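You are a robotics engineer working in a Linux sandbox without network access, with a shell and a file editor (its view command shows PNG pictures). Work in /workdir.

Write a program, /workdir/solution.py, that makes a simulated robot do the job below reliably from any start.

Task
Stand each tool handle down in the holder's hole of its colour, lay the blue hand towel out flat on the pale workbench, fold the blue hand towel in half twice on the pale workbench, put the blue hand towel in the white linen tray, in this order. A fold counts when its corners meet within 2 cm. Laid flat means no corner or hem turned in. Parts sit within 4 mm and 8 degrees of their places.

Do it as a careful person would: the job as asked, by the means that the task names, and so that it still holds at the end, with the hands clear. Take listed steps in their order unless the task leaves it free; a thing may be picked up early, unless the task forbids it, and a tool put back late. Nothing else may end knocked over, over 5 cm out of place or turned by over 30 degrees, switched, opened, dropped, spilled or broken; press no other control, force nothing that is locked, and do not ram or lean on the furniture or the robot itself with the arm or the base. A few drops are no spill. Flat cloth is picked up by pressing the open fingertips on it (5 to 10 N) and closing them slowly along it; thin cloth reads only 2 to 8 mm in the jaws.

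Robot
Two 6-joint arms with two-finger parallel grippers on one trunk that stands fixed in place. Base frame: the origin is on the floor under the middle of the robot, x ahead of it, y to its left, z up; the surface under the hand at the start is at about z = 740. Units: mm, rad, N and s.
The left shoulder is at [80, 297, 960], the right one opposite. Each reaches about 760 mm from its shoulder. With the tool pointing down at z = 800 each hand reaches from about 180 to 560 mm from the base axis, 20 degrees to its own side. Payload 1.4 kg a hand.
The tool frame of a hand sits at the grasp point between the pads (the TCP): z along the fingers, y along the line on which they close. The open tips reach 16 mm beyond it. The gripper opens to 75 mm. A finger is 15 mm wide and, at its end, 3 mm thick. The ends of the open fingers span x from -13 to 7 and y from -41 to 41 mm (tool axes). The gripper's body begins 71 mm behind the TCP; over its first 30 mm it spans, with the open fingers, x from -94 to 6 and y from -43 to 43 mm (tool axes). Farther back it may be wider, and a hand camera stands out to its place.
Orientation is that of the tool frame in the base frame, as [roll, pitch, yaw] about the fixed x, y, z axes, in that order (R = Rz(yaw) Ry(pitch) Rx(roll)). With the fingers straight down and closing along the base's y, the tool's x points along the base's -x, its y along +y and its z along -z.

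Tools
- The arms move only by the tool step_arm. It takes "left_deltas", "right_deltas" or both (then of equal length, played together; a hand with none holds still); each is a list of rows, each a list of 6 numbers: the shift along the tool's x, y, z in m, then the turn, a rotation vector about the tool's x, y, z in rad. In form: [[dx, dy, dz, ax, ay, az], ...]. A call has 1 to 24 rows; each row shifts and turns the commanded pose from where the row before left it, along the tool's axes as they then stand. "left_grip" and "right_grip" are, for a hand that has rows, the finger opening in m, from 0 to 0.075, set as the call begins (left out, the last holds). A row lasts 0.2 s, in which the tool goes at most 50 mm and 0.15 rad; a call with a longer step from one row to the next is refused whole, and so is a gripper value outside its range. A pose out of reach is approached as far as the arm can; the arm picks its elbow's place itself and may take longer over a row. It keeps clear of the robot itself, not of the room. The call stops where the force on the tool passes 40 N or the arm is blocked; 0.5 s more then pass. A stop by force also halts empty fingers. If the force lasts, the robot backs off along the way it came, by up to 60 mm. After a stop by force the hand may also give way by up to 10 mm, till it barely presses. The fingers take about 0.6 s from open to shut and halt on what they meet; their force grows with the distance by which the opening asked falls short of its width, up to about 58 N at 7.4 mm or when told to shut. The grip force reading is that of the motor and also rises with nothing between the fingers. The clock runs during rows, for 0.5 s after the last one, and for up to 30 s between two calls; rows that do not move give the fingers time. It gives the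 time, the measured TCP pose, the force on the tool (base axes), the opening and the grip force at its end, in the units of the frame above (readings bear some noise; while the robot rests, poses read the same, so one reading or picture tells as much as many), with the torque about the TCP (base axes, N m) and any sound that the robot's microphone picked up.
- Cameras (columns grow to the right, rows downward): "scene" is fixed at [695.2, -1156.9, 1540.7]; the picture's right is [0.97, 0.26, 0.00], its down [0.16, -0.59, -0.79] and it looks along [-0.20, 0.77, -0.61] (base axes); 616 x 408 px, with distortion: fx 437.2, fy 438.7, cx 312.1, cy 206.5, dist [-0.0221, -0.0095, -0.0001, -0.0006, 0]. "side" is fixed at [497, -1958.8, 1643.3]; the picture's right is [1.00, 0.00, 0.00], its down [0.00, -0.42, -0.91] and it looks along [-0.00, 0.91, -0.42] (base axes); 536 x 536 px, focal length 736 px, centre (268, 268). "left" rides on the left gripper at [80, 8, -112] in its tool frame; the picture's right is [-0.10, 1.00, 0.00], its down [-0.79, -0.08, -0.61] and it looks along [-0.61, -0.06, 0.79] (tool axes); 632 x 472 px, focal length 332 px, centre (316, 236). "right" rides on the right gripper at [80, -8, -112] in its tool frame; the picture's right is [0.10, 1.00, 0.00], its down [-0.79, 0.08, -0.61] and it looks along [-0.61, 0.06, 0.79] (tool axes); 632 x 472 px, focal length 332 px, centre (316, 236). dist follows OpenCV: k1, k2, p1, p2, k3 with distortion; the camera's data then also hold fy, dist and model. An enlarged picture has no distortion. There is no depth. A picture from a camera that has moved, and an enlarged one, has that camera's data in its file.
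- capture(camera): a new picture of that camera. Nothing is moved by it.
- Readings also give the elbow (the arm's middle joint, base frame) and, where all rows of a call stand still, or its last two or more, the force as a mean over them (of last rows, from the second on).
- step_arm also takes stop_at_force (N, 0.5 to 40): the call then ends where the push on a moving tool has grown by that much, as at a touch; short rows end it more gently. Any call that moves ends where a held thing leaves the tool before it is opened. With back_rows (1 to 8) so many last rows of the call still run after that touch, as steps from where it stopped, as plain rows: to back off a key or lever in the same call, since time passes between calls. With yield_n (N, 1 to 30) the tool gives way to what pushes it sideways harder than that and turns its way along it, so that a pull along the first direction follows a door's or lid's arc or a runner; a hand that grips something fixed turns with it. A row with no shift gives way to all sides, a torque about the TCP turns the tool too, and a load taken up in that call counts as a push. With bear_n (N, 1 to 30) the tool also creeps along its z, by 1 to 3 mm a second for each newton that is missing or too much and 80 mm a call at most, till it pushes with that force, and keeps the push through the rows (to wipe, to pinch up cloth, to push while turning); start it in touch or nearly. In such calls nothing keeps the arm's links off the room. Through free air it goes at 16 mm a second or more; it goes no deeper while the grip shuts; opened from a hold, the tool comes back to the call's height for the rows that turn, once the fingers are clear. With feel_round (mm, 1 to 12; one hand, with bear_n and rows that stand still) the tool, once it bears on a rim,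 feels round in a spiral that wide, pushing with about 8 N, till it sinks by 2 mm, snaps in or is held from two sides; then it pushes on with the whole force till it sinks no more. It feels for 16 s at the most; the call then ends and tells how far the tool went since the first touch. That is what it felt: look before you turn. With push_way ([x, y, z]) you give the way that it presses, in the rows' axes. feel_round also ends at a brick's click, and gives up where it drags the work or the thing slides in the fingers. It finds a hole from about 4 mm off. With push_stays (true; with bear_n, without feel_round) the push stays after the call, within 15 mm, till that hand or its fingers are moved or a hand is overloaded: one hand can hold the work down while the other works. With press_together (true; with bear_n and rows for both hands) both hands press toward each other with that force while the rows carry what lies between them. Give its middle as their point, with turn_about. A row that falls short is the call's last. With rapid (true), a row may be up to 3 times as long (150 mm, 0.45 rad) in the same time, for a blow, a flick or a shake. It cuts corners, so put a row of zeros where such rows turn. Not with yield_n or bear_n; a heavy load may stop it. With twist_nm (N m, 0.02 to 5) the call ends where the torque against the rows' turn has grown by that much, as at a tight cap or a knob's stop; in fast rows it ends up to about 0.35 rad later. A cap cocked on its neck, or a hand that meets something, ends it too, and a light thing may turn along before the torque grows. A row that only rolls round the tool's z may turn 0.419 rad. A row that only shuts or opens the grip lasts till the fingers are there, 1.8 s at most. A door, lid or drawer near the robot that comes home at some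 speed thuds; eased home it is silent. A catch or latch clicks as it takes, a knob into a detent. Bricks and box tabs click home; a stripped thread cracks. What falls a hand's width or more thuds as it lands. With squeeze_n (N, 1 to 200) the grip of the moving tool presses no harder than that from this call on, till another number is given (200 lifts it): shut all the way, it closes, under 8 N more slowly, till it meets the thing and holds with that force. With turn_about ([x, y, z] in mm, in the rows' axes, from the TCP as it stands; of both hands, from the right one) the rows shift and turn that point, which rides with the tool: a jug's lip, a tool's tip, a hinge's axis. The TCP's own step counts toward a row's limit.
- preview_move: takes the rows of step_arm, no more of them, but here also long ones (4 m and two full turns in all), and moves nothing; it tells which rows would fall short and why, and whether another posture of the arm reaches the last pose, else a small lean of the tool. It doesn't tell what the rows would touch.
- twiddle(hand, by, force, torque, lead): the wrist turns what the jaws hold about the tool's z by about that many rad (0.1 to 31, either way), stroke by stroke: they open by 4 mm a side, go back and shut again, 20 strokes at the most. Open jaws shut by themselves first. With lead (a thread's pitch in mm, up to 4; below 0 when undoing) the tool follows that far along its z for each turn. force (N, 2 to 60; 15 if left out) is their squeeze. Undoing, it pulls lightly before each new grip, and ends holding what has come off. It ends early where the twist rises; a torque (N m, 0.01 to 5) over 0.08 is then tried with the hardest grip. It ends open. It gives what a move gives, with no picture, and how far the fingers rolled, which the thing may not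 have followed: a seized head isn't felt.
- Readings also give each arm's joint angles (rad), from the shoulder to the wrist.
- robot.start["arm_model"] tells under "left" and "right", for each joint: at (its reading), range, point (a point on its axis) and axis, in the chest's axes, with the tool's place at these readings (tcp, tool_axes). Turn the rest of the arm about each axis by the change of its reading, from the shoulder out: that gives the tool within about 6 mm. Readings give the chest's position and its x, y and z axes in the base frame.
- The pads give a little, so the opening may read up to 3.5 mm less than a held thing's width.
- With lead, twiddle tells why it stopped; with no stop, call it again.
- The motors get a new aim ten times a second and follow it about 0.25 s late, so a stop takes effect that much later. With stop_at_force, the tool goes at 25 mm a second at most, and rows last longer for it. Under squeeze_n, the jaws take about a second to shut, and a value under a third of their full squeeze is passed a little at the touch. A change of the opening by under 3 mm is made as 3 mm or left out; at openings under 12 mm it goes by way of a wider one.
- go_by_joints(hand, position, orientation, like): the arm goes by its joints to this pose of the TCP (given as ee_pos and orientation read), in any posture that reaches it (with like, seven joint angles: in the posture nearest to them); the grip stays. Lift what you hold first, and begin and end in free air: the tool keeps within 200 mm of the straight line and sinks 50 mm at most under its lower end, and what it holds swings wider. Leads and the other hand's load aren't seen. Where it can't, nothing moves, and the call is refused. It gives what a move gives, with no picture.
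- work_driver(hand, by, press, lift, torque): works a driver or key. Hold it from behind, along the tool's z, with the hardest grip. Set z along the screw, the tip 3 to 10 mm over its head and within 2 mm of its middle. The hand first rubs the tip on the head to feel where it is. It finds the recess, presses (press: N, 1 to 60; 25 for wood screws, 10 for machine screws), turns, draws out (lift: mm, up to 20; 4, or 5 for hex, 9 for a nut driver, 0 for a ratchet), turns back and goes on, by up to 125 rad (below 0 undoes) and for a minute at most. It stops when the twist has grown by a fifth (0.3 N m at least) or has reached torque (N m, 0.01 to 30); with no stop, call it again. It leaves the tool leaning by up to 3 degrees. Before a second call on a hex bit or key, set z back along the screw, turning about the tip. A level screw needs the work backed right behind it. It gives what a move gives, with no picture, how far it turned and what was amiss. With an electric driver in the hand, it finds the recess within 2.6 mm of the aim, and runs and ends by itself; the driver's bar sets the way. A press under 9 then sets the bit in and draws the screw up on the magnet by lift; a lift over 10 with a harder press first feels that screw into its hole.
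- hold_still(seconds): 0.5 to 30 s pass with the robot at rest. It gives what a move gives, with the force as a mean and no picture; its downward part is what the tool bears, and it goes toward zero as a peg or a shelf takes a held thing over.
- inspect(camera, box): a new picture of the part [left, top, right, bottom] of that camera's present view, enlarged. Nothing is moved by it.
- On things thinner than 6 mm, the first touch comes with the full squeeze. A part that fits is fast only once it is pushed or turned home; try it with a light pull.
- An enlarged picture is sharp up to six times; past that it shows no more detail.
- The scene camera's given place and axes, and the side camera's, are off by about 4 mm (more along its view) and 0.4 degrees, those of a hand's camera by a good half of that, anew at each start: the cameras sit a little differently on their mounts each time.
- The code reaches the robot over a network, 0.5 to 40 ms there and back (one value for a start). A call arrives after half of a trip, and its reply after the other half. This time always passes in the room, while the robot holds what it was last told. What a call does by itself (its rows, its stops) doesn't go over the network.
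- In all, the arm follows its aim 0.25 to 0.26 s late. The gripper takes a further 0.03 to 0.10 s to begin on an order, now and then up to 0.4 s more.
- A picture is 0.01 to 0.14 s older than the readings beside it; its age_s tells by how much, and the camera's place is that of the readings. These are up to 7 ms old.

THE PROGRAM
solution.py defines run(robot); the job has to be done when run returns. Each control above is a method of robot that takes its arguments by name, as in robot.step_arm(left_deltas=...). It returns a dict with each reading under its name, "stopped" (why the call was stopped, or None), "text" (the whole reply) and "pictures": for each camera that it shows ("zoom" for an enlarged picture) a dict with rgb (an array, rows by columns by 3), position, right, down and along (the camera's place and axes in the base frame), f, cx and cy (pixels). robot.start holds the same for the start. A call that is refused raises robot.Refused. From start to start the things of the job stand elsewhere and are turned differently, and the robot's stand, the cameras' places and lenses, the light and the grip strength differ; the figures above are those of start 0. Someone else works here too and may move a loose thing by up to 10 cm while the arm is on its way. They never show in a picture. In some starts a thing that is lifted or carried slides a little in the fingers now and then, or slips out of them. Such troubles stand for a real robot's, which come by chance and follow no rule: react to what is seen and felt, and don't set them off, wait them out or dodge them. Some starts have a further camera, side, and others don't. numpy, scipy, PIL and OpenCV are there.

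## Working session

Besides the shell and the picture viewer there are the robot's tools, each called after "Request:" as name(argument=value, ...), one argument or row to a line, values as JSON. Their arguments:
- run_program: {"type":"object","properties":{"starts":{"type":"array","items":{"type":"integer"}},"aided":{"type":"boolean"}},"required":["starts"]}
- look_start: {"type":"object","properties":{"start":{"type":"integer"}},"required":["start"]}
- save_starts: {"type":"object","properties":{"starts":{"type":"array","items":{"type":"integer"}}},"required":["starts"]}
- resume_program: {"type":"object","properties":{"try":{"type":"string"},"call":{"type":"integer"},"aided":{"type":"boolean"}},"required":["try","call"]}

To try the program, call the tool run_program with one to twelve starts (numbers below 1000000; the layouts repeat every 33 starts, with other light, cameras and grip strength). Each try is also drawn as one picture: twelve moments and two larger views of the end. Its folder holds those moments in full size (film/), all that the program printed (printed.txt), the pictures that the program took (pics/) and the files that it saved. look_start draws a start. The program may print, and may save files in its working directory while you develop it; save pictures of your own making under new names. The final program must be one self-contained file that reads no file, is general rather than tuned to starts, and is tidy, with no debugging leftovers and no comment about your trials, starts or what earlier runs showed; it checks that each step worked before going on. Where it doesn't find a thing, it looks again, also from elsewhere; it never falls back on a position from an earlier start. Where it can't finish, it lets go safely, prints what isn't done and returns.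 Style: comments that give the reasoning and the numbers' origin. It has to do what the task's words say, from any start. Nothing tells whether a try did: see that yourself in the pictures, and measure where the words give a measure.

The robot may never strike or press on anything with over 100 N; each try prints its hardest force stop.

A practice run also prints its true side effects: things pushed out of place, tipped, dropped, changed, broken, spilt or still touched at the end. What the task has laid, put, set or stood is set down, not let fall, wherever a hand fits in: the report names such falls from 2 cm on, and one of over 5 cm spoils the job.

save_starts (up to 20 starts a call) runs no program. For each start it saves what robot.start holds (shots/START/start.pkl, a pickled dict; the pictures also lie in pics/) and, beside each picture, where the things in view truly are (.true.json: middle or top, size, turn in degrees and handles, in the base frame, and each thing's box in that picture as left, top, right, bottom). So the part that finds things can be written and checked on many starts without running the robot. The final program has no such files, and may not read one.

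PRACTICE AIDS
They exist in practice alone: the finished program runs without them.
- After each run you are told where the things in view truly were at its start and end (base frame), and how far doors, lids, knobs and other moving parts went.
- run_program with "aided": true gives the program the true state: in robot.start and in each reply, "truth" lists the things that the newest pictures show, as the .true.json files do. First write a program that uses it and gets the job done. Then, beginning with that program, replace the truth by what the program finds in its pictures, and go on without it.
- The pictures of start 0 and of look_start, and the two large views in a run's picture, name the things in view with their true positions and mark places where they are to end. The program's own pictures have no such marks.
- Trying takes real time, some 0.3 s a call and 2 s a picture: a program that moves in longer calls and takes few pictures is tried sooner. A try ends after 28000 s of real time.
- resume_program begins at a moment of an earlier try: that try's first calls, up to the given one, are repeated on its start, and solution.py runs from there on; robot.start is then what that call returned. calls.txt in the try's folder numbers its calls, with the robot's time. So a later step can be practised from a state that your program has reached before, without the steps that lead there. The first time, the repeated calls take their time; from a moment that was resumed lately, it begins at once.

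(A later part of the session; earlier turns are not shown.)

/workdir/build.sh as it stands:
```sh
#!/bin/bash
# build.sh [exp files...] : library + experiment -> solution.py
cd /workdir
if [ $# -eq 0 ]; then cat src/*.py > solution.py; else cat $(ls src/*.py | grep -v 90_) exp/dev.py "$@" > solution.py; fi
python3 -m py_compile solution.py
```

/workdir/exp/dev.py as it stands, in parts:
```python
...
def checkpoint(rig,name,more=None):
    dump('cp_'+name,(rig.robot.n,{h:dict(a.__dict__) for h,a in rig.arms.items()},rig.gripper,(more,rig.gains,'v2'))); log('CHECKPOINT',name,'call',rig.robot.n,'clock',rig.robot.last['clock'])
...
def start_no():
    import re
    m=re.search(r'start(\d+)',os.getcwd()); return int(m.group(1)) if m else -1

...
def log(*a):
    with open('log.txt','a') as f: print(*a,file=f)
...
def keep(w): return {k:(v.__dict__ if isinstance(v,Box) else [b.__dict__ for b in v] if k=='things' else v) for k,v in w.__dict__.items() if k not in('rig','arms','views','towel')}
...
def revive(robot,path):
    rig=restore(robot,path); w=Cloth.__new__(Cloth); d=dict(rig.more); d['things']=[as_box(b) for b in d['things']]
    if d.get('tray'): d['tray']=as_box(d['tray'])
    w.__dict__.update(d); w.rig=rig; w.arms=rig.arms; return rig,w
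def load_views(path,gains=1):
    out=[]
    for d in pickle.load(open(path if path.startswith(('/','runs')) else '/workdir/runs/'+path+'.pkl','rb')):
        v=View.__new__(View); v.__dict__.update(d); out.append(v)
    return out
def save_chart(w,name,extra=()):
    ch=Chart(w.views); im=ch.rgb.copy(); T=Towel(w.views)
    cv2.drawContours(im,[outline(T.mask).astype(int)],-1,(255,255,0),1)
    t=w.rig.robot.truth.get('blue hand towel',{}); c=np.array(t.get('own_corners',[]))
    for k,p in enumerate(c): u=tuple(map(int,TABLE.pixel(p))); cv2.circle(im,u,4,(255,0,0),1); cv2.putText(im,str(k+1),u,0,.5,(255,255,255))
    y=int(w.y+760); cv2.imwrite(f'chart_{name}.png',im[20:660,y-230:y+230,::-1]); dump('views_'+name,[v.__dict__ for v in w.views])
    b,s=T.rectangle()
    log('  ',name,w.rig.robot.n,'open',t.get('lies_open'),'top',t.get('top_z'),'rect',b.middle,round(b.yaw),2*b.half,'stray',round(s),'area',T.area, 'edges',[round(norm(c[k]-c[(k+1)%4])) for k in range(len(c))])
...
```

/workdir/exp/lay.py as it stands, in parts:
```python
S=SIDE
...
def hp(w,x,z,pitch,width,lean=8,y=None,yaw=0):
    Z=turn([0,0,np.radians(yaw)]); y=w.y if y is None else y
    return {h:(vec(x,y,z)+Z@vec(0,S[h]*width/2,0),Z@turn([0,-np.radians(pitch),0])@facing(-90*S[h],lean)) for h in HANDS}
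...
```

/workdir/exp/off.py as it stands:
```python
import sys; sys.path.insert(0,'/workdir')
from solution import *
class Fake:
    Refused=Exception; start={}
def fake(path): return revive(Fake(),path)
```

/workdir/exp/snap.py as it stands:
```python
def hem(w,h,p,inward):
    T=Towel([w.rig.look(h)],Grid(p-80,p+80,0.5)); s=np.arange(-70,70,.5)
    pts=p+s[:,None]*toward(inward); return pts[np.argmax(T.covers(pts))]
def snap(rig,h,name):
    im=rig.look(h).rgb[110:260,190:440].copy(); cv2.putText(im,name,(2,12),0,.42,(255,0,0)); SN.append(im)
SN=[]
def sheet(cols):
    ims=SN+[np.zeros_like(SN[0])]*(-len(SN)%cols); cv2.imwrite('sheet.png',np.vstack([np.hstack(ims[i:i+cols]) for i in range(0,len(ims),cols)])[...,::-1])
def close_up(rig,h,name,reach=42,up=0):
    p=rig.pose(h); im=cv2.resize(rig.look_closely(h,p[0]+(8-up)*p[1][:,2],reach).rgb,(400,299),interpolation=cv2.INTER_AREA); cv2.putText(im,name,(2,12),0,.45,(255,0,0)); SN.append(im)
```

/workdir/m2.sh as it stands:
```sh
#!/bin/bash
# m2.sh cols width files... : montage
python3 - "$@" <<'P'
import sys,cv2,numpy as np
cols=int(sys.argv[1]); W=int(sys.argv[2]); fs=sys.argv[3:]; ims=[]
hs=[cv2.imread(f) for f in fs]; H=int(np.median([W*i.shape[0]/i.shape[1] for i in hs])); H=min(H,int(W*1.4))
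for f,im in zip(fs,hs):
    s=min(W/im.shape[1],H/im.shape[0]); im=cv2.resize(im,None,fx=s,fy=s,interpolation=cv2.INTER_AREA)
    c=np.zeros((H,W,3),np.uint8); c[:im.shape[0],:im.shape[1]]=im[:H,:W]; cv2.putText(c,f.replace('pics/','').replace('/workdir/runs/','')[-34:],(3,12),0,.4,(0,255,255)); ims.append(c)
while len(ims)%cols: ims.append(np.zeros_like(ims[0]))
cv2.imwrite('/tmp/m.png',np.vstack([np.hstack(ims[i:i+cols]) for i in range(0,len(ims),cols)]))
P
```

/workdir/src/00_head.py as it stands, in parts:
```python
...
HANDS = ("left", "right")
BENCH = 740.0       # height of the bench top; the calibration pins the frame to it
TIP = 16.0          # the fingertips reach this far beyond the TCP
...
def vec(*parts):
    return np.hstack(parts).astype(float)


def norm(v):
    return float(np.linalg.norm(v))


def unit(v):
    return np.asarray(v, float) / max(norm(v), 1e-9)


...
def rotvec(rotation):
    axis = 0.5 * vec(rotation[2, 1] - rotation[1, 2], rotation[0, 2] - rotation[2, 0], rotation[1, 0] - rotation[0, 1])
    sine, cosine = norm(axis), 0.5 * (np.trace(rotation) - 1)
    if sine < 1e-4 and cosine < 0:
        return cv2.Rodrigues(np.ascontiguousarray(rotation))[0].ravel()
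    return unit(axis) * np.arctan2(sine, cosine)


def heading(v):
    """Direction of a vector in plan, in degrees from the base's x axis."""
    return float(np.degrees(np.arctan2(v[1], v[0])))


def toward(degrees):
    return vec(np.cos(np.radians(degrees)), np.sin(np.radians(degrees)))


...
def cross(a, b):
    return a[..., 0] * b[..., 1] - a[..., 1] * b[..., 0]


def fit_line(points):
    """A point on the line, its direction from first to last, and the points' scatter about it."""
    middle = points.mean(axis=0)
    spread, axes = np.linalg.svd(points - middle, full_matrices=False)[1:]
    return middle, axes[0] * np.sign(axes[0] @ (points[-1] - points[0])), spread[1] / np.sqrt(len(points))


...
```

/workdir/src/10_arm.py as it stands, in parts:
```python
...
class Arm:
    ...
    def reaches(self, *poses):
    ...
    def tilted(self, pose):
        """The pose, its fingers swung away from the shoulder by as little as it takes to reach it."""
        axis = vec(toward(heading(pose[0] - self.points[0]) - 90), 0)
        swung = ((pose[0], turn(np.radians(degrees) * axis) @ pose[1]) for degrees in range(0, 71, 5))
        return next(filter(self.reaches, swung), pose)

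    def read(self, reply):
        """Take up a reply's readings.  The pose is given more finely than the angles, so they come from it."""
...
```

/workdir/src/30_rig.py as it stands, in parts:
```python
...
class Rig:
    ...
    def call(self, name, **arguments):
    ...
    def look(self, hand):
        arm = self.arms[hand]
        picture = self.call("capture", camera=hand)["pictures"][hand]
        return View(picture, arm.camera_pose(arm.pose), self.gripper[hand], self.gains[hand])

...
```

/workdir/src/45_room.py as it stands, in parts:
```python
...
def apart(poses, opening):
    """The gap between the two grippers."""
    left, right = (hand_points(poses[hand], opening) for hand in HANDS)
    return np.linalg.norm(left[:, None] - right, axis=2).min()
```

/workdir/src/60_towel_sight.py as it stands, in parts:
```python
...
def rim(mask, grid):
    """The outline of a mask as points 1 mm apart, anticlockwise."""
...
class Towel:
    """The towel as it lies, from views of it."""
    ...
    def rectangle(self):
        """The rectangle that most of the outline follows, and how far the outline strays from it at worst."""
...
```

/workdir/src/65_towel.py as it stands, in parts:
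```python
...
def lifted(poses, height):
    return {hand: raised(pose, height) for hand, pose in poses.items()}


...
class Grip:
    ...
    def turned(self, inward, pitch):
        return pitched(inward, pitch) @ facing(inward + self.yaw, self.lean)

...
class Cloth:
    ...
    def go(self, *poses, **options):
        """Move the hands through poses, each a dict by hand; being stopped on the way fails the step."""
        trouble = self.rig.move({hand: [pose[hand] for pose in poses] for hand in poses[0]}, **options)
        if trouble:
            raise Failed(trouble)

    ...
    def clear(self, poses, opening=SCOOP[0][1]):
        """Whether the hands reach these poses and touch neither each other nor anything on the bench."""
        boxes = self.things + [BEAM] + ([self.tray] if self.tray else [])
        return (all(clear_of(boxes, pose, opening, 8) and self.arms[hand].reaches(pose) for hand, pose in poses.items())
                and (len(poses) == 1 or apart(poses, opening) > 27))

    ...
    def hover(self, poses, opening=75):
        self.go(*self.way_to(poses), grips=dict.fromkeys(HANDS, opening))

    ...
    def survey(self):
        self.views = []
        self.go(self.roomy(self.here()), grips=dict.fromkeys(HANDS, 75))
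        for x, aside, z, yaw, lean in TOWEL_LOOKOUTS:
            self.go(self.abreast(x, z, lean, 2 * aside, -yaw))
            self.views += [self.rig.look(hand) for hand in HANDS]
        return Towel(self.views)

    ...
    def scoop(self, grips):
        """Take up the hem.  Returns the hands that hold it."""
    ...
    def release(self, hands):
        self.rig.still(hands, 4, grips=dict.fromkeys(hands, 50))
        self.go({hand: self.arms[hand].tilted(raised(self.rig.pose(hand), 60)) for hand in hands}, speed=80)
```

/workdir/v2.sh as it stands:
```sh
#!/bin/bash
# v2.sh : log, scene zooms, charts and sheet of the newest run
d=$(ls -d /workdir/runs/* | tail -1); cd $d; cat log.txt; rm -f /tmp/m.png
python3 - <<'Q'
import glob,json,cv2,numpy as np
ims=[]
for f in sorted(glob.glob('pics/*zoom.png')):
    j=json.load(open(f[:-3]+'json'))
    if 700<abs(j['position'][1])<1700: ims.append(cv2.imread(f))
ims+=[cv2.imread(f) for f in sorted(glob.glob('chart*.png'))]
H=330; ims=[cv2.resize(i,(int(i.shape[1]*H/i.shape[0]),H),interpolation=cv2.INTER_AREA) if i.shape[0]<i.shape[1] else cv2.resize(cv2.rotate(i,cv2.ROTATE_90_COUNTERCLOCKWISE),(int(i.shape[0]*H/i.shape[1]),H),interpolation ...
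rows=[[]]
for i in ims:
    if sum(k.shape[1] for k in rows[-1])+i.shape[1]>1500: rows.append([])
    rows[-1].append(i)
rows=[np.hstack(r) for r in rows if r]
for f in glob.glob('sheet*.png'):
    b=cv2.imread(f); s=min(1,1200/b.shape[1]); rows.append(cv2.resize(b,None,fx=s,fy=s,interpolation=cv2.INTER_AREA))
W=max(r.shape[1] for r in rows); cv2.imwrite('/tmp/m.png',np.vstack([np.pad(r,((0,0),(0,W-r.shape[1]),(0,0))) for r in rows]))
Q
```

Request:
run_program(
  starts=[330,332,333,335,337,339],
  aided=true,
)

```text
start 330: the program ran to its end; ended at 78 s after 55 calls; force stops 0; side effects: none; picture: runs/079_start330/film.png
truly, at the start (base frame, mm): clay tool holder middle [562.0, 240.0, 771.0], turned -90.0 degrees; red round brush middle [302.0, 245.0, 767.0], turned 135.0 degrees; blue flat brush middle [347.0, 246.0, 767.0], turned 135.0 degrees; green loop tool middle [392.0, 243.0, 767.0], turned 134.0 degrees; yellow ball tool middle [437.0, 245.0, 767.0], turned 139.0 degrees; black paddle tool middle [482.0, 244.0, 767.0], turned 137.0 degrees; blue hand towel middle [421.0, -159.0, 757.0], its own corners [[488.0, -135.0, 741.0], [516.0, -221.0, 789.0], [389.0, -273.0, 741.0], [226.0, -81.0, 734.0]], 35% lying open; pale workbench top [582.0, -150.0, 740.0], turned -90.0 degrees; kit tray top [469.0, -439.0, 744.0], turned -109.0 degrees; tool rest middle [392.0, 274.0, 757.0], turned -90.0 degrees; tool board middle [437.0, 240.0, 744.0], turned -90.0 degrees
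truly, at the end (base frame, mm): clay tool holder middle [562.0, 240.0, 771.0], turned -90.0 degrees; red round brush middle [302.0, 245.0, 767.0], turned 135.0 degrees; blue flat brush middle [347.0, 246.0, 767.0], turned 135.0 degrees; green loop tool middle [392.0, 243.0, 767.0], turned 134.0 degrees; yellow ball tool middle [437.0, 245.0, 767.0], turned 139.0 degrees; black paddle tool middle [482.0, 244.0, 767.0], turned 137.0 degrees; blue hand towel middle [432.0, -148.0, 756.0], its own corners [[488.0, -135.0, 741.0], [516.0, -221.0, 789.0], [363.0, -276.0, 741.0], [296.0, -11.0, 741.0]], 35% lying open; pale workbench top [582.0, -150.0, 740.0], turned -90.0 degrees; kit tray top [469.0, -439.0, 744.0], turned -109.0 degrees; tool board middle [437.0, 240.0, 744.0], turned -90.0 degrees; tool rest middle [392.0, 274.0, 757.0], turned -90.0 degrees; white linen tray middle [469.0, -439.0, 755.0], turned -109.0 degrees
calibrated: pictures agree within 0.73 mm
EXC AttributeError("'NoneType' object has no attribute 'items'") [('main', 1574), ('first_pass', 1570), ('take', 1537)]

start 332: the program ran to its end; ended at 45 s after 34 calls; force stops 0; side effects: none; picture: runs/079_start332/film.png
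truly, at the start (base frame, mm): clay tool holder middle [512.0, 240.0, 771.0], turned -90.0 degrees; red round brush middle [252.0, 245.0, 767.0], turned 135.0 degrees; blue flat brush middle [297.0, 246.0, 767.0], turned 135.0 degrees; green loop tool middle [342.0, 243.0, 767.0], turned 134.0 degrees; yellow ball tool middle [387.0, 245.0, 767.0], turned 139.0 degrees; black paddle tool middle [432.0, 244.0, 767.0], turned 137.0 degrees; blue hand towel middle [371.0, -159.0, 757.0], its own corners [[438.0, -135.0, 741.0], [466.0, -221.0, 789.0], [339.0, -273.0, 741.0], [176.0, -81.0, 734.0]], 35% lying open; pale workbench top [532.0, -150.0, 740.0], turned -90.0 degrees; kit tray top [424.0, -437.0, 744.0], turned -96.0 degrees; tool rest middle [342.0, 274.0, 757.0], turned -90.0 degrees; tool board middle [387.0, 240.0, 744.0], turned -90.0 degrees
truly, at the end (base frame, mm): clay tool holder middle [512.0, 240.0, 771.0], turned -90.0 degrees; red round brush middle [252.0, 245.0, 767.0], turned 135.0 degrees; blue flat brush middle [297.0, 246.0, 767.0], turned 135.0 degrees; green loop tool middle [342.0, 243.0, 767.0], turned 134.0 degrees; yellow ball tool middle [387.0, 245.0, 767.0], turned 139.0 degrees; black paddle tool middle [432.0, 244.0, 767.0], turned 137.0 degrees; blue hand towel middle [371.0, -159.0, 757.0], its own corners [[438.0, -135.0, 741.0], [466.0, -221.0, 789.0], [339.0, -273.0, 741.0], [176.0, -81.0, 734.0]], 35% lying open; pale workbench top [532.0, -150.0, 740.0], turned -90.0 degrees; kit tray top [424.0, -437.0, 744.0], turned -96.0 degrees; tool board middle [387.0, 240.0, 744.0], turned -90.0 degrees; tool rest middle [342.0, 274.0, 757.0], turned -90.0 degrees; white linen tray middle [424.0, -437.0, 755.0], turned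 -96.0 degrees
calibrated: pictures agree within 0.89 mm
EXC Failed("the fingers can't get at the towel to draw it") [('main', 1574), ('first_pass', 1568), ('slide', 1306)]

start 333: the program ran to its end; ended at 116 s after 97 calls; force stops 0; side effects: none; picture: runs/079_start333/film.png
truly, at the start (base frame, mm): clay tool holder middle [512.0, 290.0, 771.0], turned -90.0 degrees; red round brush middle [252.0, 295.0, 767.0], turned 135.0 degrees; blue flat brush middle [297.0, 296.0, 767.0], turned 135.0 degrees; green loop tool middle [342.0, 293.0, 767.0], turned 134.0 degrees; yellow ball tool middle [387.0, 295.0, 767.0], turned 139.0 degrees; black paddle tool middle [432.0, 294.0, 767.0], turned 137.0 degrees; blue hand towel middle [371.0, -109.0, 757.0], its own corners [[438.0, -85.0, 741.0], [466.0, -171.0, 789.0], [339.0, -223.0, 741.0], [176.0, -31.0, 734.0]], 35% lying open; pale workbench top [532.0, -100.0, 740.0], turned -90.0 degrees; kit tray top [418.0, -390.0, 744.0], turned -84.0 degrees; tool rest middle [342.0, 324.0, 757.0], turned -90.0 degrees; tool board middle [387.0, 290.0, 744.0], turned -90.0 degrees
truly, at the end (base frame, mm): clay tool holder middle [512.0, 290.0, 771.0], turned -90.0 degrees; red round brush middle [252.0, 295.0, 767.0], turned 135.0 degrees; blue flat brush middle [297.0, 296.0, 767.0], turned 135.0 degrees; green loop tool middle [342.0, 293.0, 767.0], turned 134.0 degrees; yellow ball tool middle [387.0, 295.0, 767.0], turned 139.0 degrees; black paddle tool middle [432.0, 294.0, 767.0], turned 137.0 degrees; blue hand towel middle [465.0, -10.0, 741.0], its own corners [[698.0, 142.0, 741.0], [705.0, -147.0, 741.0], [243.0, -165.0, 742.0], [230.0, 131.0, 741.0]], 99% lying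 open; pale workbench top [532.0, -100.0, 740.0], turned -90.0 degrees; kit tray top [418.0, -390.0, 744.0], turned -84.0 degrees; tool board middle [387.0, 290.0, 744.0], turned -90.0 degrees; tool rest middle [342.0, 324.0, 757.0], turned -90.0 degrees; white linen tray middle [418.0, -390.0, 755.0], turned -84.0 degrees
calibrated: pictures agree within 0.85 mm

start 335: the program ran to its end; ended at 131 s after 103 calls; force stops 0; side effects: none; picture: runs/079_start335/film.png
truly, at the start (base frame, mm): clay tool holder middle [512.0, 290.0, 771.0], turned -90.0 degrees; red round brush middle [252.0, 295.0, 767.0], turned 135.0 degrees; blue flat brush middle [297.0, 296.0, 767.0], turned 135.0 degrees; green loop tool middle [342.0, 293.0, 767.0], turned 134.0 degrees; yellow ball tool middle [387.0, 295.0, 767.0], turned 139.0 degrees; black paddle tool middle [432.0, 294.0, 767.0], turned 137.0 degrees; blue hand towel middle [371.0, -108.0, 757.0], its own corners [[438.0, -85.0, 741.0], [466.0, -171.0, 789.0], [339.0, -223.0, 741.0], [176.0, -31.0, 734.0]], 35% lying open; pale workbench top [532.0, -100.0, 740.0], turned -90.0 degrees; kit tray top [422.0, -388.0, 744.0], turned -82.0 degrees; tool rest middle [342.0, 324.0, 757.0], turned -90.0 degrees; tool board middle [387.0, 290.0, 744.0], turned -90.0 degrees; white linen tray middle [422.0, -388.0, 755.0], turned -82.0 degrees
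truly, at the end (base frame, mm): clay tool holder middle [512.0, 290.0, 771.0], turned -90.0 degrees; red round brush middle [252.0, 295.0, 767.0], turned 135.0 degrees; blue flat brush middle [297.0, 296.0, 767.0], turned 135.0 degrees; green loop tool middle [342.0, 293.0, 767.0], turned 134.0 degrees; yellow ball tool middle [387.0, 295.0, 767.0], turned 139.0 degrees; black paddle tool middle [432.0, 294.0, 767.0], turned 137.0 degrees; blue hand towel middle [454.0, -13.0, 741.0], its own corners [[691.0, 132.0, 741.0], [690.0, -157.0, 741.0], [221.0, -161.0, 747.0], [227.0, 136.0, 741.0]], 100% lying open; pale workbench top [532.0, -100.0, 740.0], turned -90.0 degrees; kit tray top [422.0, -388.0, 744.0], turned -82.0 degrees; tool board middle [387.0, 290.0, 744.0], turned -90.0 degrees; tool rest middle [342.0, 324.0, 757.0], turned -90.0 degrees; white linen tray middle [422.0, -388.0, 755.0], turned -82.0 degrees
calibrated: pictures agree within 1.42 mm

start 337: the program ran to its end; ended at 94 s after 67 calls; force stops 0; side effects: kit towel is still touched; picture: runs/079_start337/film.png
truly, at the start (base frame, mm): clay tool holder middle [512.0, 340.0, 771.0], turned -90.0 degrees; red round brush middle [252.0, 345.0, 767.0], turned 135.0 degrees; blue flat brush middle [297.0, 346.0, 767.0], turned 135.0 degrees; green loop tool middle [342.0, 343.0, 767.0], turned 134.0 degrees; yellow ball tool middle [387.0, 345.0, 767.0], turned 139.0 degrees; black paddle tool middle [432.0, 344.0, 767.0], turned 137.0 degrees; blue hand towel middle [371.0, -58.0, 757.0], its own corners [[438.0, -35.0, 741.0], [466.0, -121.0, 789.0], [339.0, -173.0, 741.0], [176.0, 19.0, 734.0]], 35% lying open; pale workbench top [532.0, -50.0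, 740.0], turned -90.0 degrees; kit tray top [376.0, -347.0, 744.0], turned -90.0 degrees; tool rest middle [342.0, 374.0, 757.0], turned -90.0 degrees; tool board middle [387.0, 340.0, 744.0], turned -90.0 degrees; white linen tray middle [376.0, -347.0, 755.0], turned -90.0 degrees
truly, at the end (base frame, mm): clay tool holder middle [512.0, 340.0, 771.0], turned -90.0 degrees; red round brush middle [252.0, 345.0, 767.0], turned 135.0 degrees; blue flat brush middle [297.0, 346.0, 767.0], turned 135.0 degrees; green loop tool middle [342.0, 343.0, 767.0], turned 134.0 degrees; yellow ball tool middle [387.0, 345.0, 767.0], turned 139.0 degrees; black paddle tool middle [432.0, 344.0, 767.0], turned 137.0 degrees; blue hand towel middle [390.0, -42.0, 756.0], its own corners [[438.0, -37.0, 741.0], [465.0, -119.0, 789.0], [302.0, -161.0, 764.0], [277.0, 113.0, 741.0]], 33% lying open; pale workbench top [532.0, -50.0, 740.0], turned -90.0 degrees; kit tray top [376.0, -347.0, 744.0], turned -90.0 degrees; white linen tray middle [376.0, -347.0, 755.0], turned -90.0 degrees; tool board middle [387.0, 340.0, 744.0], turned -90.0 degrees; tool rest middle [342.0, 374.0, 757.0], turned -90.0 degrees
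calibrated: pictures agree within 0.89 mm
EXC AssertionError() [('main', 1574), ('first_pass', 1570), ('take', 1541)]

start 339: the program ran to its end; ended at 132 s after 104 calls; force stops 0; side effects: none; picture: runs/079_start339/film.png
truly, at the start (base frame, mm): clay tool holder middle [562.0, 240.0, 771.0], turned -90.0 degrees; red round brush middle [302.0, 245.0, 767.0], turned 135.0 degrees; blue flat brush middle [347.0, 246.0, 767.0], turned 135.0 degrees; green loop tool middle [392.0, 243.0, 767.0], turned 134.0 degrees; yellow ball tool middle [437.0, 245.0, 767.0], turned 139.0 degrees; black paddle tool middle [482.0, 244.0, 767.0], turned 137.0 degrees; blue hand towel middle [421.0, -159.0, 757.0], its own corners [[488.0, -135.0, 741.0], [516.0, -221.0, 789.0], [389.0, -273.0, 741.0], [226.0, -81.0, 734.0]], 35% lying open; pale workbench top [582.0, -150.0, 740.0], turned -90.0 degrees; kit tray top [426.0, -484.0, 744.0], turned -83.0 degrees; tool rest middle [392.0, 274.0, 757.0], turned -90.0 degrees; tool board middle [437.0, 240.0, 744.0], turned -90.0 degrees
truly, at the end (base frame, mm): clay tool holder middle [562.0, 240.0, 771.0], turned -90.0 degrees; red round brush middle [302.0, 245.0, 767.0], turned 135.0 degrees; blue flat brush middle [347.0, 246.0, 767.0], turned 135.0 degrees; green loop tool middle [392.0, 243.0, 767.0], turned 134.0 degrees; yellow ball tool middle [437.0, 245.0, 767.0], turned 139.0 degrees; black paddle tool middle [482.0, 244.0, 767.0], turned 137.0 degrees; blue hand towel middle [477.0, -68.0, 741.0], its own corners [[716.0, 74.0, 741.0], [711.0, -217.0, 741.0], [245.0, -211.0, 741.0], [249.0, 85.0, 741.0]], 99% lying open; pale workbench top [582.0, -150.0, 740.0], turned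 -90.0 degrees; kit tray top [426.0, -484.0, 744.0], turned -83.0 degrees; tool board middle [437.0, 240.0, 744.0], turned -90.0 degrees; tool rest middle [392.0, 274.0, 757.0], turned -90.0 degrees; white linen tray middle [426.0, -484.0, 755.0], turned -83.0 degrees
calibrated: pictures agree within 0.88 mm
```

```bash
cd /workdir && for d in runs/079*; do echo $d; cat $d/log.txt | grep -v CHECK | cut -c1-200; done; ./m2.sh 6 250 runs/079*/chart_0.png runs/079*/chart_1.png
```

```text
runs/079_start330
edge 217.5 y -68.64080919385589 tray (array([ 453. , -448.4]), -19.29004669189453)
  slide [212.2 -86.3] [ 368.6 -292.3] [287.5 -26.4]
   0 55 open 0.35 top 793.0 rect [ 391.3 -155.5] -25 [275.5 192.4] stray 41 area 48064.0 edges [102, 170, 273, 229]
  grips None
runs/079_start332
edge 169.5 y -60.95399136571535 tray (array([ 414.8, -439. ]), -5.440330505371094)
  slide [ 324.6 -285.8] [474.5 -97.2] [285.  106.3]
runs/079_start333
edge 178.5 y -21.054804656458373 tray (array([ 412.5, -396.7]), 5.29008150100708)
  slide [190. -31.] [ 330.4 -239.6] [285.   34.6]
   0 55 open 0.34 top 793.0 rect [352.4 -96.9] -33 [269.2 191.5] stray 49 area 46690.0 edges [102, 196, 286, 219]
  grips [(array([271.2,  40.5]), -19, -90.0, 8), (array([ 274.8, -208.8]), 22, 90.0, 8)]
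    left [276.3  55.3] 87 0.2 [270.8  40.3] -19
    right [ 278.3 -230.1] 87 0.6 [ 272.  -215.4] 21
  held [2.2, 2.2]
  width 282.04472559992877
   77 hang [[506.0, 120.0, 1210.0], [506.0, -162.0, 1211.0]] [[514, 128, 785], [555, -136, 774], [526, -161, 1213], [523, 136, 1212]] 0.09 top 1216.0
   79 foot None [[528.0, 121.0, 1057.0], [529.0, -163.0, 1058.0]] [[746, 142, 741], [745, -147, 741], [548, -160, 1052], [544, 137, 1050]] 0.45 top 1057.0
   81 laid [[254.0, 117.0, 781.0], [257.0, -157.0, 780.0]] [[698, 143, 741], [705, -147, 741], [259, -162, 760], [252, 134, 761]] 0.95 top 776.0
   1 97 open 0.99 top 754.0 rect [464.4 -16.7] 1 [469.7 290.5] stray 10 area 136800.0 edges [289, 462, 296, 468]
runs/079_start335
edge 183.0 y -14.88438914249241 tray (array([ 426., -393.]), 8.906743049621582)
  slide [180.6 -31.8] [ 339.6 -237.7] [285.   34.9]
   0 57 open 0.33 top 793.0 rect [376.4 -80. ] -81 [235.2 227.3] stray 60 area 44402.0 edges [100, 194, 285, 209]
  grips [(array([292.5,  45.9]), -23, -90.0, 8), (array([ 283.4, -202.8]), 13, 90.0, 8)]
    left [300.7  64.7] 86 0.3 [294.3  50. ] -23
    right [ 289.5 -219.2] 81 1.5 [ 282.7 -204.5] 16
  held [2.1, 2.4]
  width 283.7243141911536
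   83 hang [[506.0, 125.0, 1211.0], [507.0, -158.0, 1212.0]] [[503, 132, 787], [547, -131, 769], [518, -168, 1210], [518, 132, 1214]] 0.09 top 1218.0
   85 foot None [[532.0, 125.0, 1053.0], [531.0, -159.0, 1059.0]] [[751, 131, 741], [741, -157, 741], [541, -167, 1050], [544, 133, 1047]] 0.46 top 1054.0
   87 laid [[252.0, 124.0, 784.0], [251.0, -152.0, 779.0]] [[691, 133, 741], [691, -157, 741], [247, -164, 758], [247, 136, 763]] 0.95 top 778.0
   1 103 open 1.0 top 753.0 rect [461.7 -16.1] 0 [468.  289.5] stray 4 area 136165.0 edges [289, 469, 297, 464]
runs/079_start337
edge 181.5 y 38.54466093994915 tray (array([ 375., -346.]), 0.0)
  slide [177.8  20.5] [ 333.1 -184.4] [285.   89.4]
   0 52 open 0.32 top 791.0 rect [368.7 -18.5] -78 [245.7 198.2] stray 54 area 43366.0 edges [100, 178, 281, 212]
  grips [(array([288.6, 100.2]), -20, -90.0, 8), (array([ 298. , -143.4]), 17, 90.0, 8)]
    left [297.1 119.4] 86 0.3 [291.6 104.4] -20
    right [ 299.5 -161.2] 87 0.6 [ 294.  -146.2] 18
   ! 66 ['stopped in row 4 (left hand): the held thing left the tool; the commanded pose is now the measured one']
  held [0.0, 2.9]
runs/079_start339
edge 228.0 y -64.73503213261583 tray (array([ 422.5, -487.8]), 7.001267910003662)
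  slide [225.4 -84.6] [ 380.6 -288.1] [298.  -22.7]
   0 59 open 0.36 top 794.0 rect [ 378.4 -138.1] -68 [241.3 195.8] stray 64 area 49387.0 edges [102, 192, 282, 228]
  grips [(array([295. , -26.9]), -9, -90.0, 8), (array([ 332.3, -275.6]), 30, 90.0, 8)]
    left [295.1  -8. ] 87 0.3 [292.3 -23.8] -8
    right [ 336.  -287.5] 91 0.2 [ 328.  -273.7] 30
  held [2.2, 2.2]
  width 277.44922336657083
   84 hang [[506.0, 74.0, 1210.0], [506.0, -203.0, 1212.0]] [[513, 47, 773], [560, -217, 783], [528, -214, 1211], [526, 86, 1210]] 0.09 top 1215.0
   86 foot None [[527.0, 74.0, 1059.0], [528.0, -206.0, 1059.0]] [[761, 54, 741], [735, -235, 741], [549, -215, 1051], [545, 85, 1052]] 0.46 top 1059.0
   88 laid [[267.0, 70.0, 781.0], [262.0, -200.0, 780.0]] [[716, 74, 741], [711, -217, 741], [264, -213, 759], [272, 84, 761]] 0.96 top 776.0
   1 104 open 0.99 top 752.0 rect [475.1 -70.9] -1 [467.  289.2] stray 5 area 135698.0 edges [291, 466, 296, 467]
```

View /tmp/m.png

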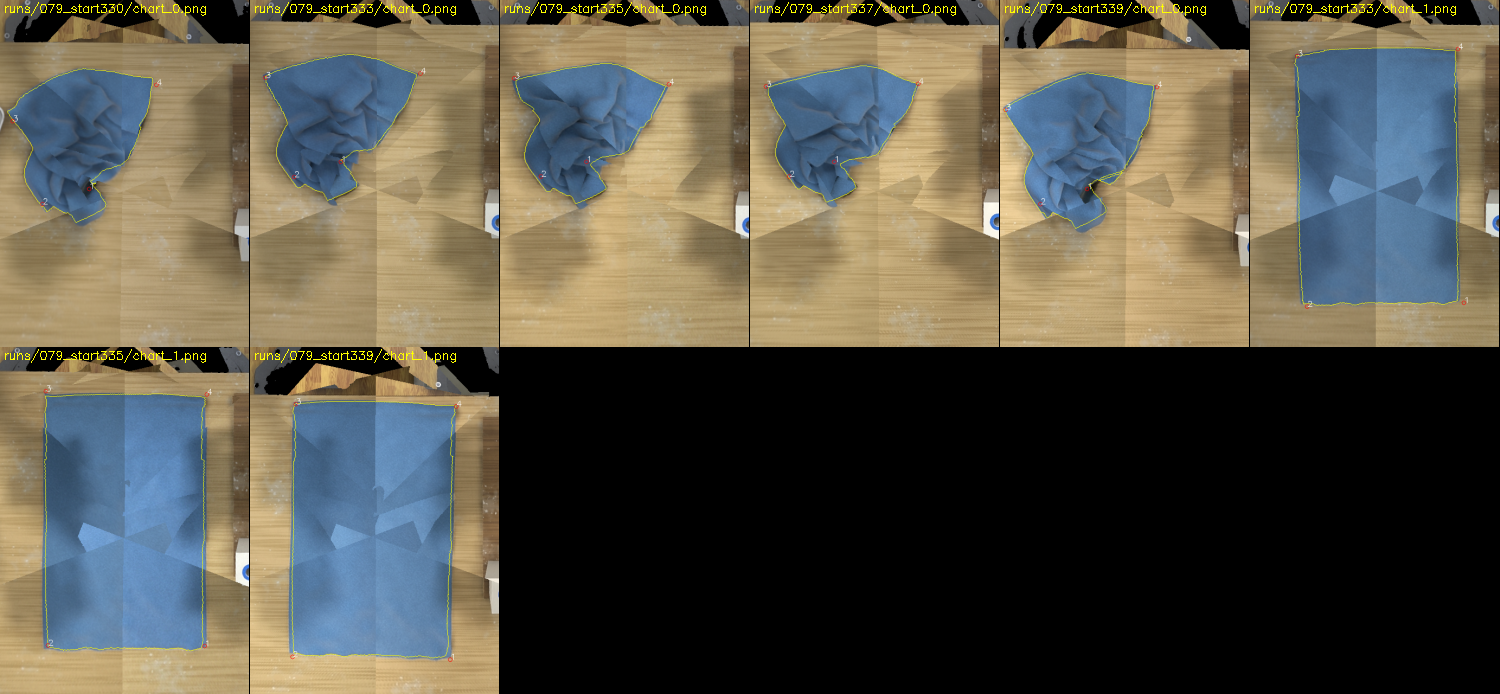

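```bash
cd /workdir && sed -n 1,18p exp/old65.txt; sed -n 59,82p exp/old65.txt; sed -n 126,175p exp/old65.txt; ls exp; cat runs/034_start198/log.txt 2>/dev/null | head -20
```

```text
# ---------------------------------------------------------------- handling the towel

# Where the left hand goes to look at the towel: x, offset from the middle of the free strip, z, yaw, lean.
# The right hand goes to the mirrored places.
TOWEL_LOOKOUTS = [(320, 190, 965, -80, -10), (290, 140, 990, -8, 0), (480, 140, 1000, -15, 27)]
SPAN = 36.0             # the fingers gather this much cloth into a pleat; a smaller one slips out
NEAR = 295.0            # the towel's near hem is let go here, where the hands clear the robot's body whichever way they face
INSET = 10.0            # from a hem to the middle of the fingers, whose ends are 15 mm wide


def on_cloth(place, yaw, lean):
    """The pose whose fingertips touch flat cloth at that place."""
    rotation = facing(yaw, lean)
    return vec(place, CLOTH + 7 * abs(np.sin(np.radians(lean)))) - TIP * rotation[:, 2], rotation


    def touching(self, hand, place, yaw):
        """A pose for a pinch at that place, as upright as reach and room allow; or None."""
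        poses = ({hand: on_cloth(place, yaw, lean)} for lean in (0, 10, -10, 20, -18, 30, -26, 40))
        return next((pose[hand] for pose in poses if self.clear(pose) and self.clear(lifted(pose, 50))), None)

    def pinch(self, poses, span=SPAN, force=7):
        """Press the open fingertips on the cloth, close them by steps and lift.  Returns the hands that hold it."""
        self.go(lifted(poses, 50), grips=dict.fromkeys(poses, span))
        self.go(lifted(poses, 12), speed=90)
        self.rig.settle(lifted(poses, 12), 2.0)
        self.go(lifted(poses, 2), speed=50)
        self.rig.still(poses, 5, bear_n=force)
        for share in (0.67, 0.35, 0):
            self.rig.still(poses, 3, grips=dict.fromkeys(poses, share * span), bear_n=force)
        # The pressing has left the command some 20 mm too deep, so the first lift is straight up.
        for _ in range(2):
            if not self.rig.move(lifted(poses, 50), speed=90):
                break
        return [hand for hand in poses if self.arms[hand].opening > 1.4]

    def release(self, hands, span=SPAN):
        self.rig.still(hands, 3, grips=dict.fromkeys(hands, span))
        self.go({hand: raised(self.rig.pose(hand), 60) for hand in hands}, speed=90)

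    def carried(self, poses, middle, yaw, z):
        """The hands' poses moved as one: to that middle and height, and the left toward `yaw` from the right."""
        left, right = (poses[hand][0] for hand in HANDS)
        spin = turn([0, 0, np.radians(yaw - heading(left - right))])
        return {hand: self.arms[hand].tilted((vec(middle + (spin @ (point - (left + right) / 2))[:2], z), spin @ rotation))
                for hand, (point, rotation) in poses.items()}

    def plan_fold(self, ends, half, landings):
        """A fold about the line between two points on opposite hems: taken up there, the two halves hang side by
        side, and are laid down together.  `landings` lists where the middle of the folded towel may come, and the
        heading toward its open side.  Returns the poses for the pinch, the hang and the laying."""
        for (middle, trailing), order, flips, lean in itertools.product(
                landings, (1, -1), itertools.product((0, 180), repeat=2), (0, 12, 24)):
            left, right = ends[::order]
            yaw = heading(left - right)
            if abs(wrap(yaw - 90)) > 75:
                continue
            pinch = {hand: on_cloth(place, inward + flip, -lean / 2 if flip else lean)
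                     for hand, place, inward, flip in zip(HANDS, (left, right), (yaw + 180, yaw), flips)}
            if not self.clear(pinch):
                continue
            way, top = toward(trailing), BENCH + half + 45
            path = [self.carried(pinch, (left + right) / 2, yaw, top)] + [
                self.carried(pinch, middle + along * way, trailing + 90, z)
                for along, z in ((half / 2, top), (half / 2, top - 25), (half / 2 - 45, top - 60), (25 - half / 2, BENCH + 50),
                                 (8 - half / 2, BENCH + 24))]
            if all(map(self.clear, path)) and self.rig.allows(lifted(pinch, 50), pinch, *path):
                return pinch, path
        raise Failed("the hands can't get at the towel to fold it")
ba.py
ba2.py
ba3.py
ba4.py
ba5.py
base.py
cal1.py
cal2.py
chain.py
dev.py
fk.py
flat.py
fold0.py
fr.py
hem.py
lay.py
lib.py
off.py
old65.txt
scoop.py
snap.py
t1.py
t10.py
t11.py
t12.py
t13.py
t14.py
t15.py
t16.py
t17.py
t17r.py
t18.py
t19.py
t2.py
t20.py
t21.py
t22.py
t23.py
t24.py
t25.py
t26.py
t27.py
t28.py
t29.py
t3.py
t30.py
t31.py
t32.py
t33.py
t34.py
t35.py
t36.py
t37.py
t38.py
t39.py
t4.py
t40.py
t41.py
t42.py
t5.py
t6.py
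t7.py
t8.py
t9.py
tips.py
   71 start [[477.0, 82.0, 997.0], [480.0, -203.0, 1003.0]] [[686, 117, 741], [701, -174, 741], [252, -195, 741], [223, 91, 740]] 0.97 top 752.0
[448.2 -50.8] 3.1051928665224104 [232.1 144.8]
planned 9.13687801361084 [[([441.0, 78.0, 758.0], -87, 0), ([455.0, -179.0, 758.0], 93, 0)], [([597.0, -69.0, 1022.0], -132, 45), ([415.0, -251.0, 1022.0], 45, 10)], [([435.0, 93.0, 764.0], -135, 0), ([253.0, -89.0, 764.0], 45, 0)]]
  at [array([-0.6,  0. , -0.8]), array([ 0.7, -0.2,  0.9])]
  share 0.75 [(array([ 0.8, -0. , -1.7]), 36.6, array([-3.8,  1.8,  8.6])), (array([ 2.8,  1. , -0. ]), 37.1, array([-4.3, -1.7,  8.6]))]
  share 0.5 [(array([ 1.3, -0.2, -1.8]), 24.3, array([-2.3,  0.7,  9.2])), (array([ 2.8,  0.9, -0.1]), 23.8, array([-3.7, -1.2,  9.2]))]
  share 0.25 [(array([ 2. ,  0.4, -1.9]), 10.7, array([-3.7,  1.8,  8.9])), (array([ 2.8,  0.8, -0.2]), 12.0, array([-4. , -1.4,  9.6]))]
  share 0 [(array([ 2. ,  0.2, -2. ]), 2.1, array([-1.4,  0.2,  9.5])), (array([ 2.9,  1.5, -0.1]), 2.6, array([-3.7, -1. ,  9.6]))]
['left', 'right'] [2.1, 2.6]
   95 hang [[594.0, -70.0, 1024.0], [414.0, -249.0, 1019.0]] [[633, -53, 798], [433, -261, 794], [424, -245, 787], [635, -48, 789]] 0.09 top 1021.0
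   97 down [[442.0, 89.0, 766.0], [254.0, -90.0, 765.0]] [[616, -53, 743], [397, -248, 746], [407, -247, 752], [621, -47, 741]] 0.48 top 763.0
   f1 108 open 0.5 top 765.0 rect [417.6 -74.6] 44 [294.4 233.5] stray 11 area 68976.0 edges [293, 11, 293, 8]
[[616.0, -53.0, 742.0], [398.0, -248.0, 746.0], [407.0, -247.0, 752.0], [621.0, -47.0, 741.0]]
CHECKPOINT f1 call 108 clock 134.3
```

```bash
cd /workdir && cat > exp/fold.py <<'E'
class Mid(Grip):
    def scooping(self, past, opening):
        rotation=self.turned(self.inward,0)
        return vec(self.place,BENCH+self.thick+7*abs(np.sin(np.radians(self.lean))))-TIP*rotation[:,2],rotation
def quad(T):
    """corners of the rectangle: lines fitted to the four sides"""
    b,_=T.rectangle(); loc=(T.rim-b.middle)@b.axes.T; lines=[]
    for ax,sg in ((0,1),(1,1),(0,-1),(1,-1)):
        m=(np.abs(loc[:,ax]-sg*b.half[ax])<14)&(np.abs(loc[:,1-ax])<b.half[1-ax]-18)
        pts=T.rim[m]; pts=pts[np.argsort(loc[m,1-ax])]; lines.append(fit_line(pts)[:2])
    out=[]
    for (a,u),(c,v) in zip(lines,lines[1:]+lines[:1]): out.append(a+u*cross(c-a,v)/cross(u,v))
    return np.array(out)   # far left, near left, near right, far right (for yaw near 0)
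def errs(rig,msg):
    rig.look('left'); t=rig.robot.truth['blue hand towel']; c=np.array(t['own_corners']); u=unit((c[0]-c[1])[:2]); v=vec(u[1],-u[0])
    log('  ',rig.robot.n,msg,c.astype(int).tolist(),'top',t['top_z'],'along/lateral',[[round((c[j]-c[i])[:2]@k) for k in (v,u)] for i,j in ((0,3),(1,2))]); return c
def fold_mid(w,T,psi=-45,land=None):
    rig=w.rig; fl,nl,nr,fr=quad(T); log('  quad',fl,nl,nr,fr,norm(fl-nl),norm(fr-nr))
    m={'left':(fl+nl)/2,'right':(fr+nr)/2}; u=unit(m['left']-m['right']); inward=heading(u)-90
    grips={h:Mid(m[h]-S[h]*14*u,inward,-90*S[h],8,2.0) for h in HANDS}
    P={h:g.scooping(0,37) for h,g in grips.items()}; width=norm(P['left'][0]-P['right'][0]); c=(m['left']+m['right'])/2
    w.hover(lifted(P,60),37); held=w.scoop(grips); log('  held',[w.arms[h].opening for h in HANDS]); assert len(held)==2
    way=toward(psi); end=vec(400,w.y+85) if psi else vec(300,w.y)
    def at(d,z,p,yaw=psi): q=end+d*way; return hp(w,q[0],z,p,width,y=q[1],yaw=yaw)
    w.go(hp(w,c[0],900,10,width,y=c[1],yaw=inward),hp(w,c[0],1010,30,width,y=c[1],yaw=inward),at(265,1005,45),speed=120)
    rig.call('hold_still',seconds=1.5); errs(rig,'hang')
    w.go(at(250,985,45),at(150,935,35),at(50,825,20),at(15,790,20),at(0,775,20),speed=110); errs(rig,'down'); [close_up(rig,h,'down') for h in HANDS]
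    w.release(HANDS); T=w.survey(); save_chart(w,'f1'); errs(rig,'f1'); checkpoint(rig,'f1',keep(w)); return T
E
cat > exp/t43.py <<'E'
def main(robot):
    n=start_no(); d=f'078_start{n}' if n==199 else f'079_start{n}'; rig,w=revive(robot,d+'/cp_flat'); fold_mid(w,Towel(load_views(d+'/views_1'))); sheet(4)
E
./build.sh exp/snap.py exp/lay.py exp/fold.py exp/t43.py
```

```text
(no output)
```

Request:
resume_program(
  try="078_start199",
  call=97,
  aided=true,
)

```text
start 199: the program ran to its end; ended at 145 s after 12 calls; force stops 0; side effects: kit towel is still touched; picture: runs/080_start199/film.png
truly, at the start (base frame, mm): clay tool holder middle [512.0, 290.0, 771.0], turned -90.0 degrees; red round brush middle [252.0, 295.0, 767.0], turned 135.0 degrees; blue flat brush middle [297.0, 296.0, 767.0], turned 135.0 degrees; green loop tool middle [342.0, 293.0, 767.0], turned 134.0 degrees; yellow ball tool middle [387.0, 295.0, 767.0], turned 139.0 degrees; black paddle tool middle [432.0, 294.0, 767.0], turned 137.0 degrees; blue hand towel middle [371.0, -108.0, 757.0], its own corners [[438.0, -85.0, 741.0], [466.0, -171.0, 789.0], [339.0, -223.0, 741.0], [176.0, -31.0, 734.0]], 35% lying open; pale workbench top [532.0, -100.0, 740.0], turned -90.0 degrees; kit tray top [396.0, -505.0, 744.0], turned -87.0 degrees; tool rest middle [342.0, 324.0, 757.0], turned -90.0 degrees; tool board middle [387.0, 290.0, 744.0], turned -90.0 degrees
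truly, at the end (base frame, mm): clay tool holder middle [512.0, 290.0, 771.0], turned -90.0 degrees; red round brush middle [252.0, 295.0, 767.0], turned 135.0 degrees; blue flat brush middle [297.0, 296.0, 767.0], turned 135.0 degrees; green loop tool middle [342.0, 293.0, 767.0], turned 134.0 degrees; yellow ball tool middle [387.0, 295.0, 767.0], turned 139.0 degrees; black paddle tool middle [432.0, 294.0, 767.0], turned 137.0 degrees; blue hand towel middle [462.0, -13.0, 746.0], its own corners [[679.0, 134.0, 741.0], [679.0, -158.0, 741.0], [245.0, -160.0, 741.0], [246.0, 137.0, 741.0]], 93% lying open; pale workbench top [532.0, -100.0, 740.0], turned -90.0 degrees; kit tray top [396.0, -505.0, 744.0], turned -87.0 degrees; tool board middle [387.0, 290.0, 744.0], turned -90.0 degrees; tool rest middle [342.0, 324.0, 757.0], turned -90.0 degrees; white linen tray middle [396.0, -505.0, 755.0], turned -87.0 degrees; folded teal t-shirt middle [640.0, -398.0, 519.0], turned -91.0 degrees; shirt board middle [641.0, -400.0, 504.0], turned -90.0 degrees
EXC OutOfReach("the left hand can't reach [688. -20. 996.]") [('main', 1602), ('fold_mid', 1597), ('go', 1229), ('move', 407), ('follow', 364), ('commands', 225), ('solve', 180), ('invert', 174)]
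```

```bash
cd /workdir && ./v2.sh
```

```text
  quad [691.5 131.9] [234.3 133.5] [ 230.1 -157.9] [ 694.3 -154.3] 457.24671743224155 464.22713328310994
  held [2.1, 1.8]
Traceback (most recent call last):
  File "<stdin>", line 15, in <module>
ValueError: max() iterable argument is empty
```

View /tmp/m.png

```text
The path /tmp/m.png does not exist. Please provide a valid path.
```

```bash
cd /workdir && python3 - <<'E'
s=open('exp/fold.py').read()
s=s.replace("return hp(w,q[0],z,p,width,y=q[1],yaw=yaw)","return {h:w.arms[h].tilted(k) for h,k in hp(w,q[0],z,p,width,y=q[1],yaw=yaw).items()}")
s=s.replace("end=vec(400,w.y+85)","end=vec(370,w.y+80)")
open('exp/fold.py','w').write(s)
E
./build.sh exp/snap.py exp/lay.py exp/fold.py exp/t43.py
cat > /tmp/o.py <<'E'
exec(open('/workdir/exp/off.py').read()); rig,w=fake('078_start199/cp_flat')
for d,z,p in ((265,1005,45),(250,985,45),(150,935,35),(50,825,20),(0,775,20)):
    q=vec(370,w.y+80)+d*toward(-45); P=hp(w,q[0],z,p,262,y=q[1],yaw=-45); Q={h:w.arms[h].tilted(k) for h,k in P.items()}
    print(d,[ (P[h][0].round(),w.arms[h].reaches(Q[h]),round(np.degrees(norm(rotvec(P[h][1].T@Q[h][1]))))) for h in HANDS],apart(Q,0),w.clear(Q,0))
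E
python3 /tmp/o.py
```

```text
265 [(array([ 650.,  -25., 1005.]), True, 10), (array([ 465., -211., 1005.]), True, 0)] 86.10968915250288 True
250 [(array([639., -15., 985.]), True, 5), (array([ 454., -200.,  985.]), True, 0)] 86.89037383033907 True
150 [(array([569.,  56., 935.]), True, 0), (array([ 383., -129.,  935.]), True, 0)] 88.35518216299066 True
50 [(array([498., 127., 825.]), True, 0), (array([313., -59., 825.]), True, 0)] 88.35518216299064 True
0 [(array([463., 162., 775.]), False, 0), (array([277., -23., 775.]), True, 0)] 88.35518216299066 False
```

Request:
resume_program(
  try="078_start199",
  call=97,
  aided=true,
)

```text
start 199: the program ran to its end; ended at 150 s after 16 calls; force stops 0; side effects: kit towel is still touched; picture: runs/081_start199/film.png
truly, at the start (base frame, mm): clay tool holder middle [512.0, 290.0, 771.0], turned -90.0 degrees; red round brush middle [252.0, 295.0, 767.0], turned 135.0 degrees; blue flat brush middle [297.0, 296.0, 767.0], turned 135.0 degrees; green loop tool middle [342.0, 293.0, 767.0], turned 134.0 degrees; yellow ball tool middle [387.0, 295.0, 767.0], turned 139.0 degrees; black paddle tool middle [432.0, 294.0, 767.0], turned 137.0 degrees; blue hand towel middle [371.0, -108.0, 757.0], its own corners [[438.0, -85.0, 741.0], [466.0, -171.0, 789.0], [339.0, -223.0, 741.0], [176.0, -31.0, 734.0]], 35% lying open; pale workbench top [532.0, -100.0, 740.0], turned -90.0 degrees; kit tray top [396.0, -505.0, 744.0], turned -87.0 degrees; tool rest middle [342.0, 324.0, 757.0], turned -90.0 degrees; tool board middle [387.0, 290.0, 744.0], turned -90.0 degrees
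truly, at the end (base frame, mm): clay tool holder middle [512.0, 290.0, 771.0], turned -90.0 degrees; red round brush middle [252.0, 295.0, 767.0], turned 135.0 degrees; blue flat brush middle [297.0, 296.0, 767.0], turned 135.0 degrees; green loop tool middle [342.0, 293.0, 767.0], turned 134.0 degrees; yellow ball tool middle [387.0, 295.0, 767.0], turned 139.0 degrees; black paddle tool middle [432.0, 294.0, 767.0], turned 137.0 degrees; blue hand towel middle [576.0, -130.0, 883.0], its own corners [[679.0, -24.0, 779.0], [491.0, -241.0, 771.0], [474.0, -235.0, 768.0], [683.0, -26.0, 773.0]], 9% lying open; pale workbench top [532.0, -100.0, 740.0], turned -90.0 degrees; kit tray top [396.0, -505.0, 744.0], turned -87.0 degrees; white linen tray middle [396.0, -505.0, 755.0], turned -87.0 degrees
EXC OutOfReach("the left hand can't reach [464. 163. 775.]") [('main', 1602), ('fold_mid', 1599), ('go', 1229), ('move', 407), ('follow', 364), ('commands', 225), ('solve', 185)]
```

```bash
cd /workdir && ./v2.sh
```

```text
  quad [691.5 131.9] [234.3 133.5] [ 230.1 -157.9] [ 694.3 -154.3] 457.24671743224155 464.22713328310994
  held [2.1, 2.1]
   113 hang [[679, -24, 779], [491, -241, 771], [474, -235, 768], [683, -26, 773]] top 998.0 along/lateral [[4, 1], [-17, -7]]Traceback (most recent call last):
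  File "<stdin>", line 15, in <module>
ValueError: max() iterable argument is empty
```

View /tmp/m.png

```text
The path /tmp/m.png does not exist. Please provide a valid path.
```

```bash
cd /workdir && sed -i "s/views_1'))); sheet/views_1')),0); sheet/" exp/t43.py && ./build.sh exp/snap.py exp/lay.py exp/fold.py exp/t43.py
```

```text
(no output)
```

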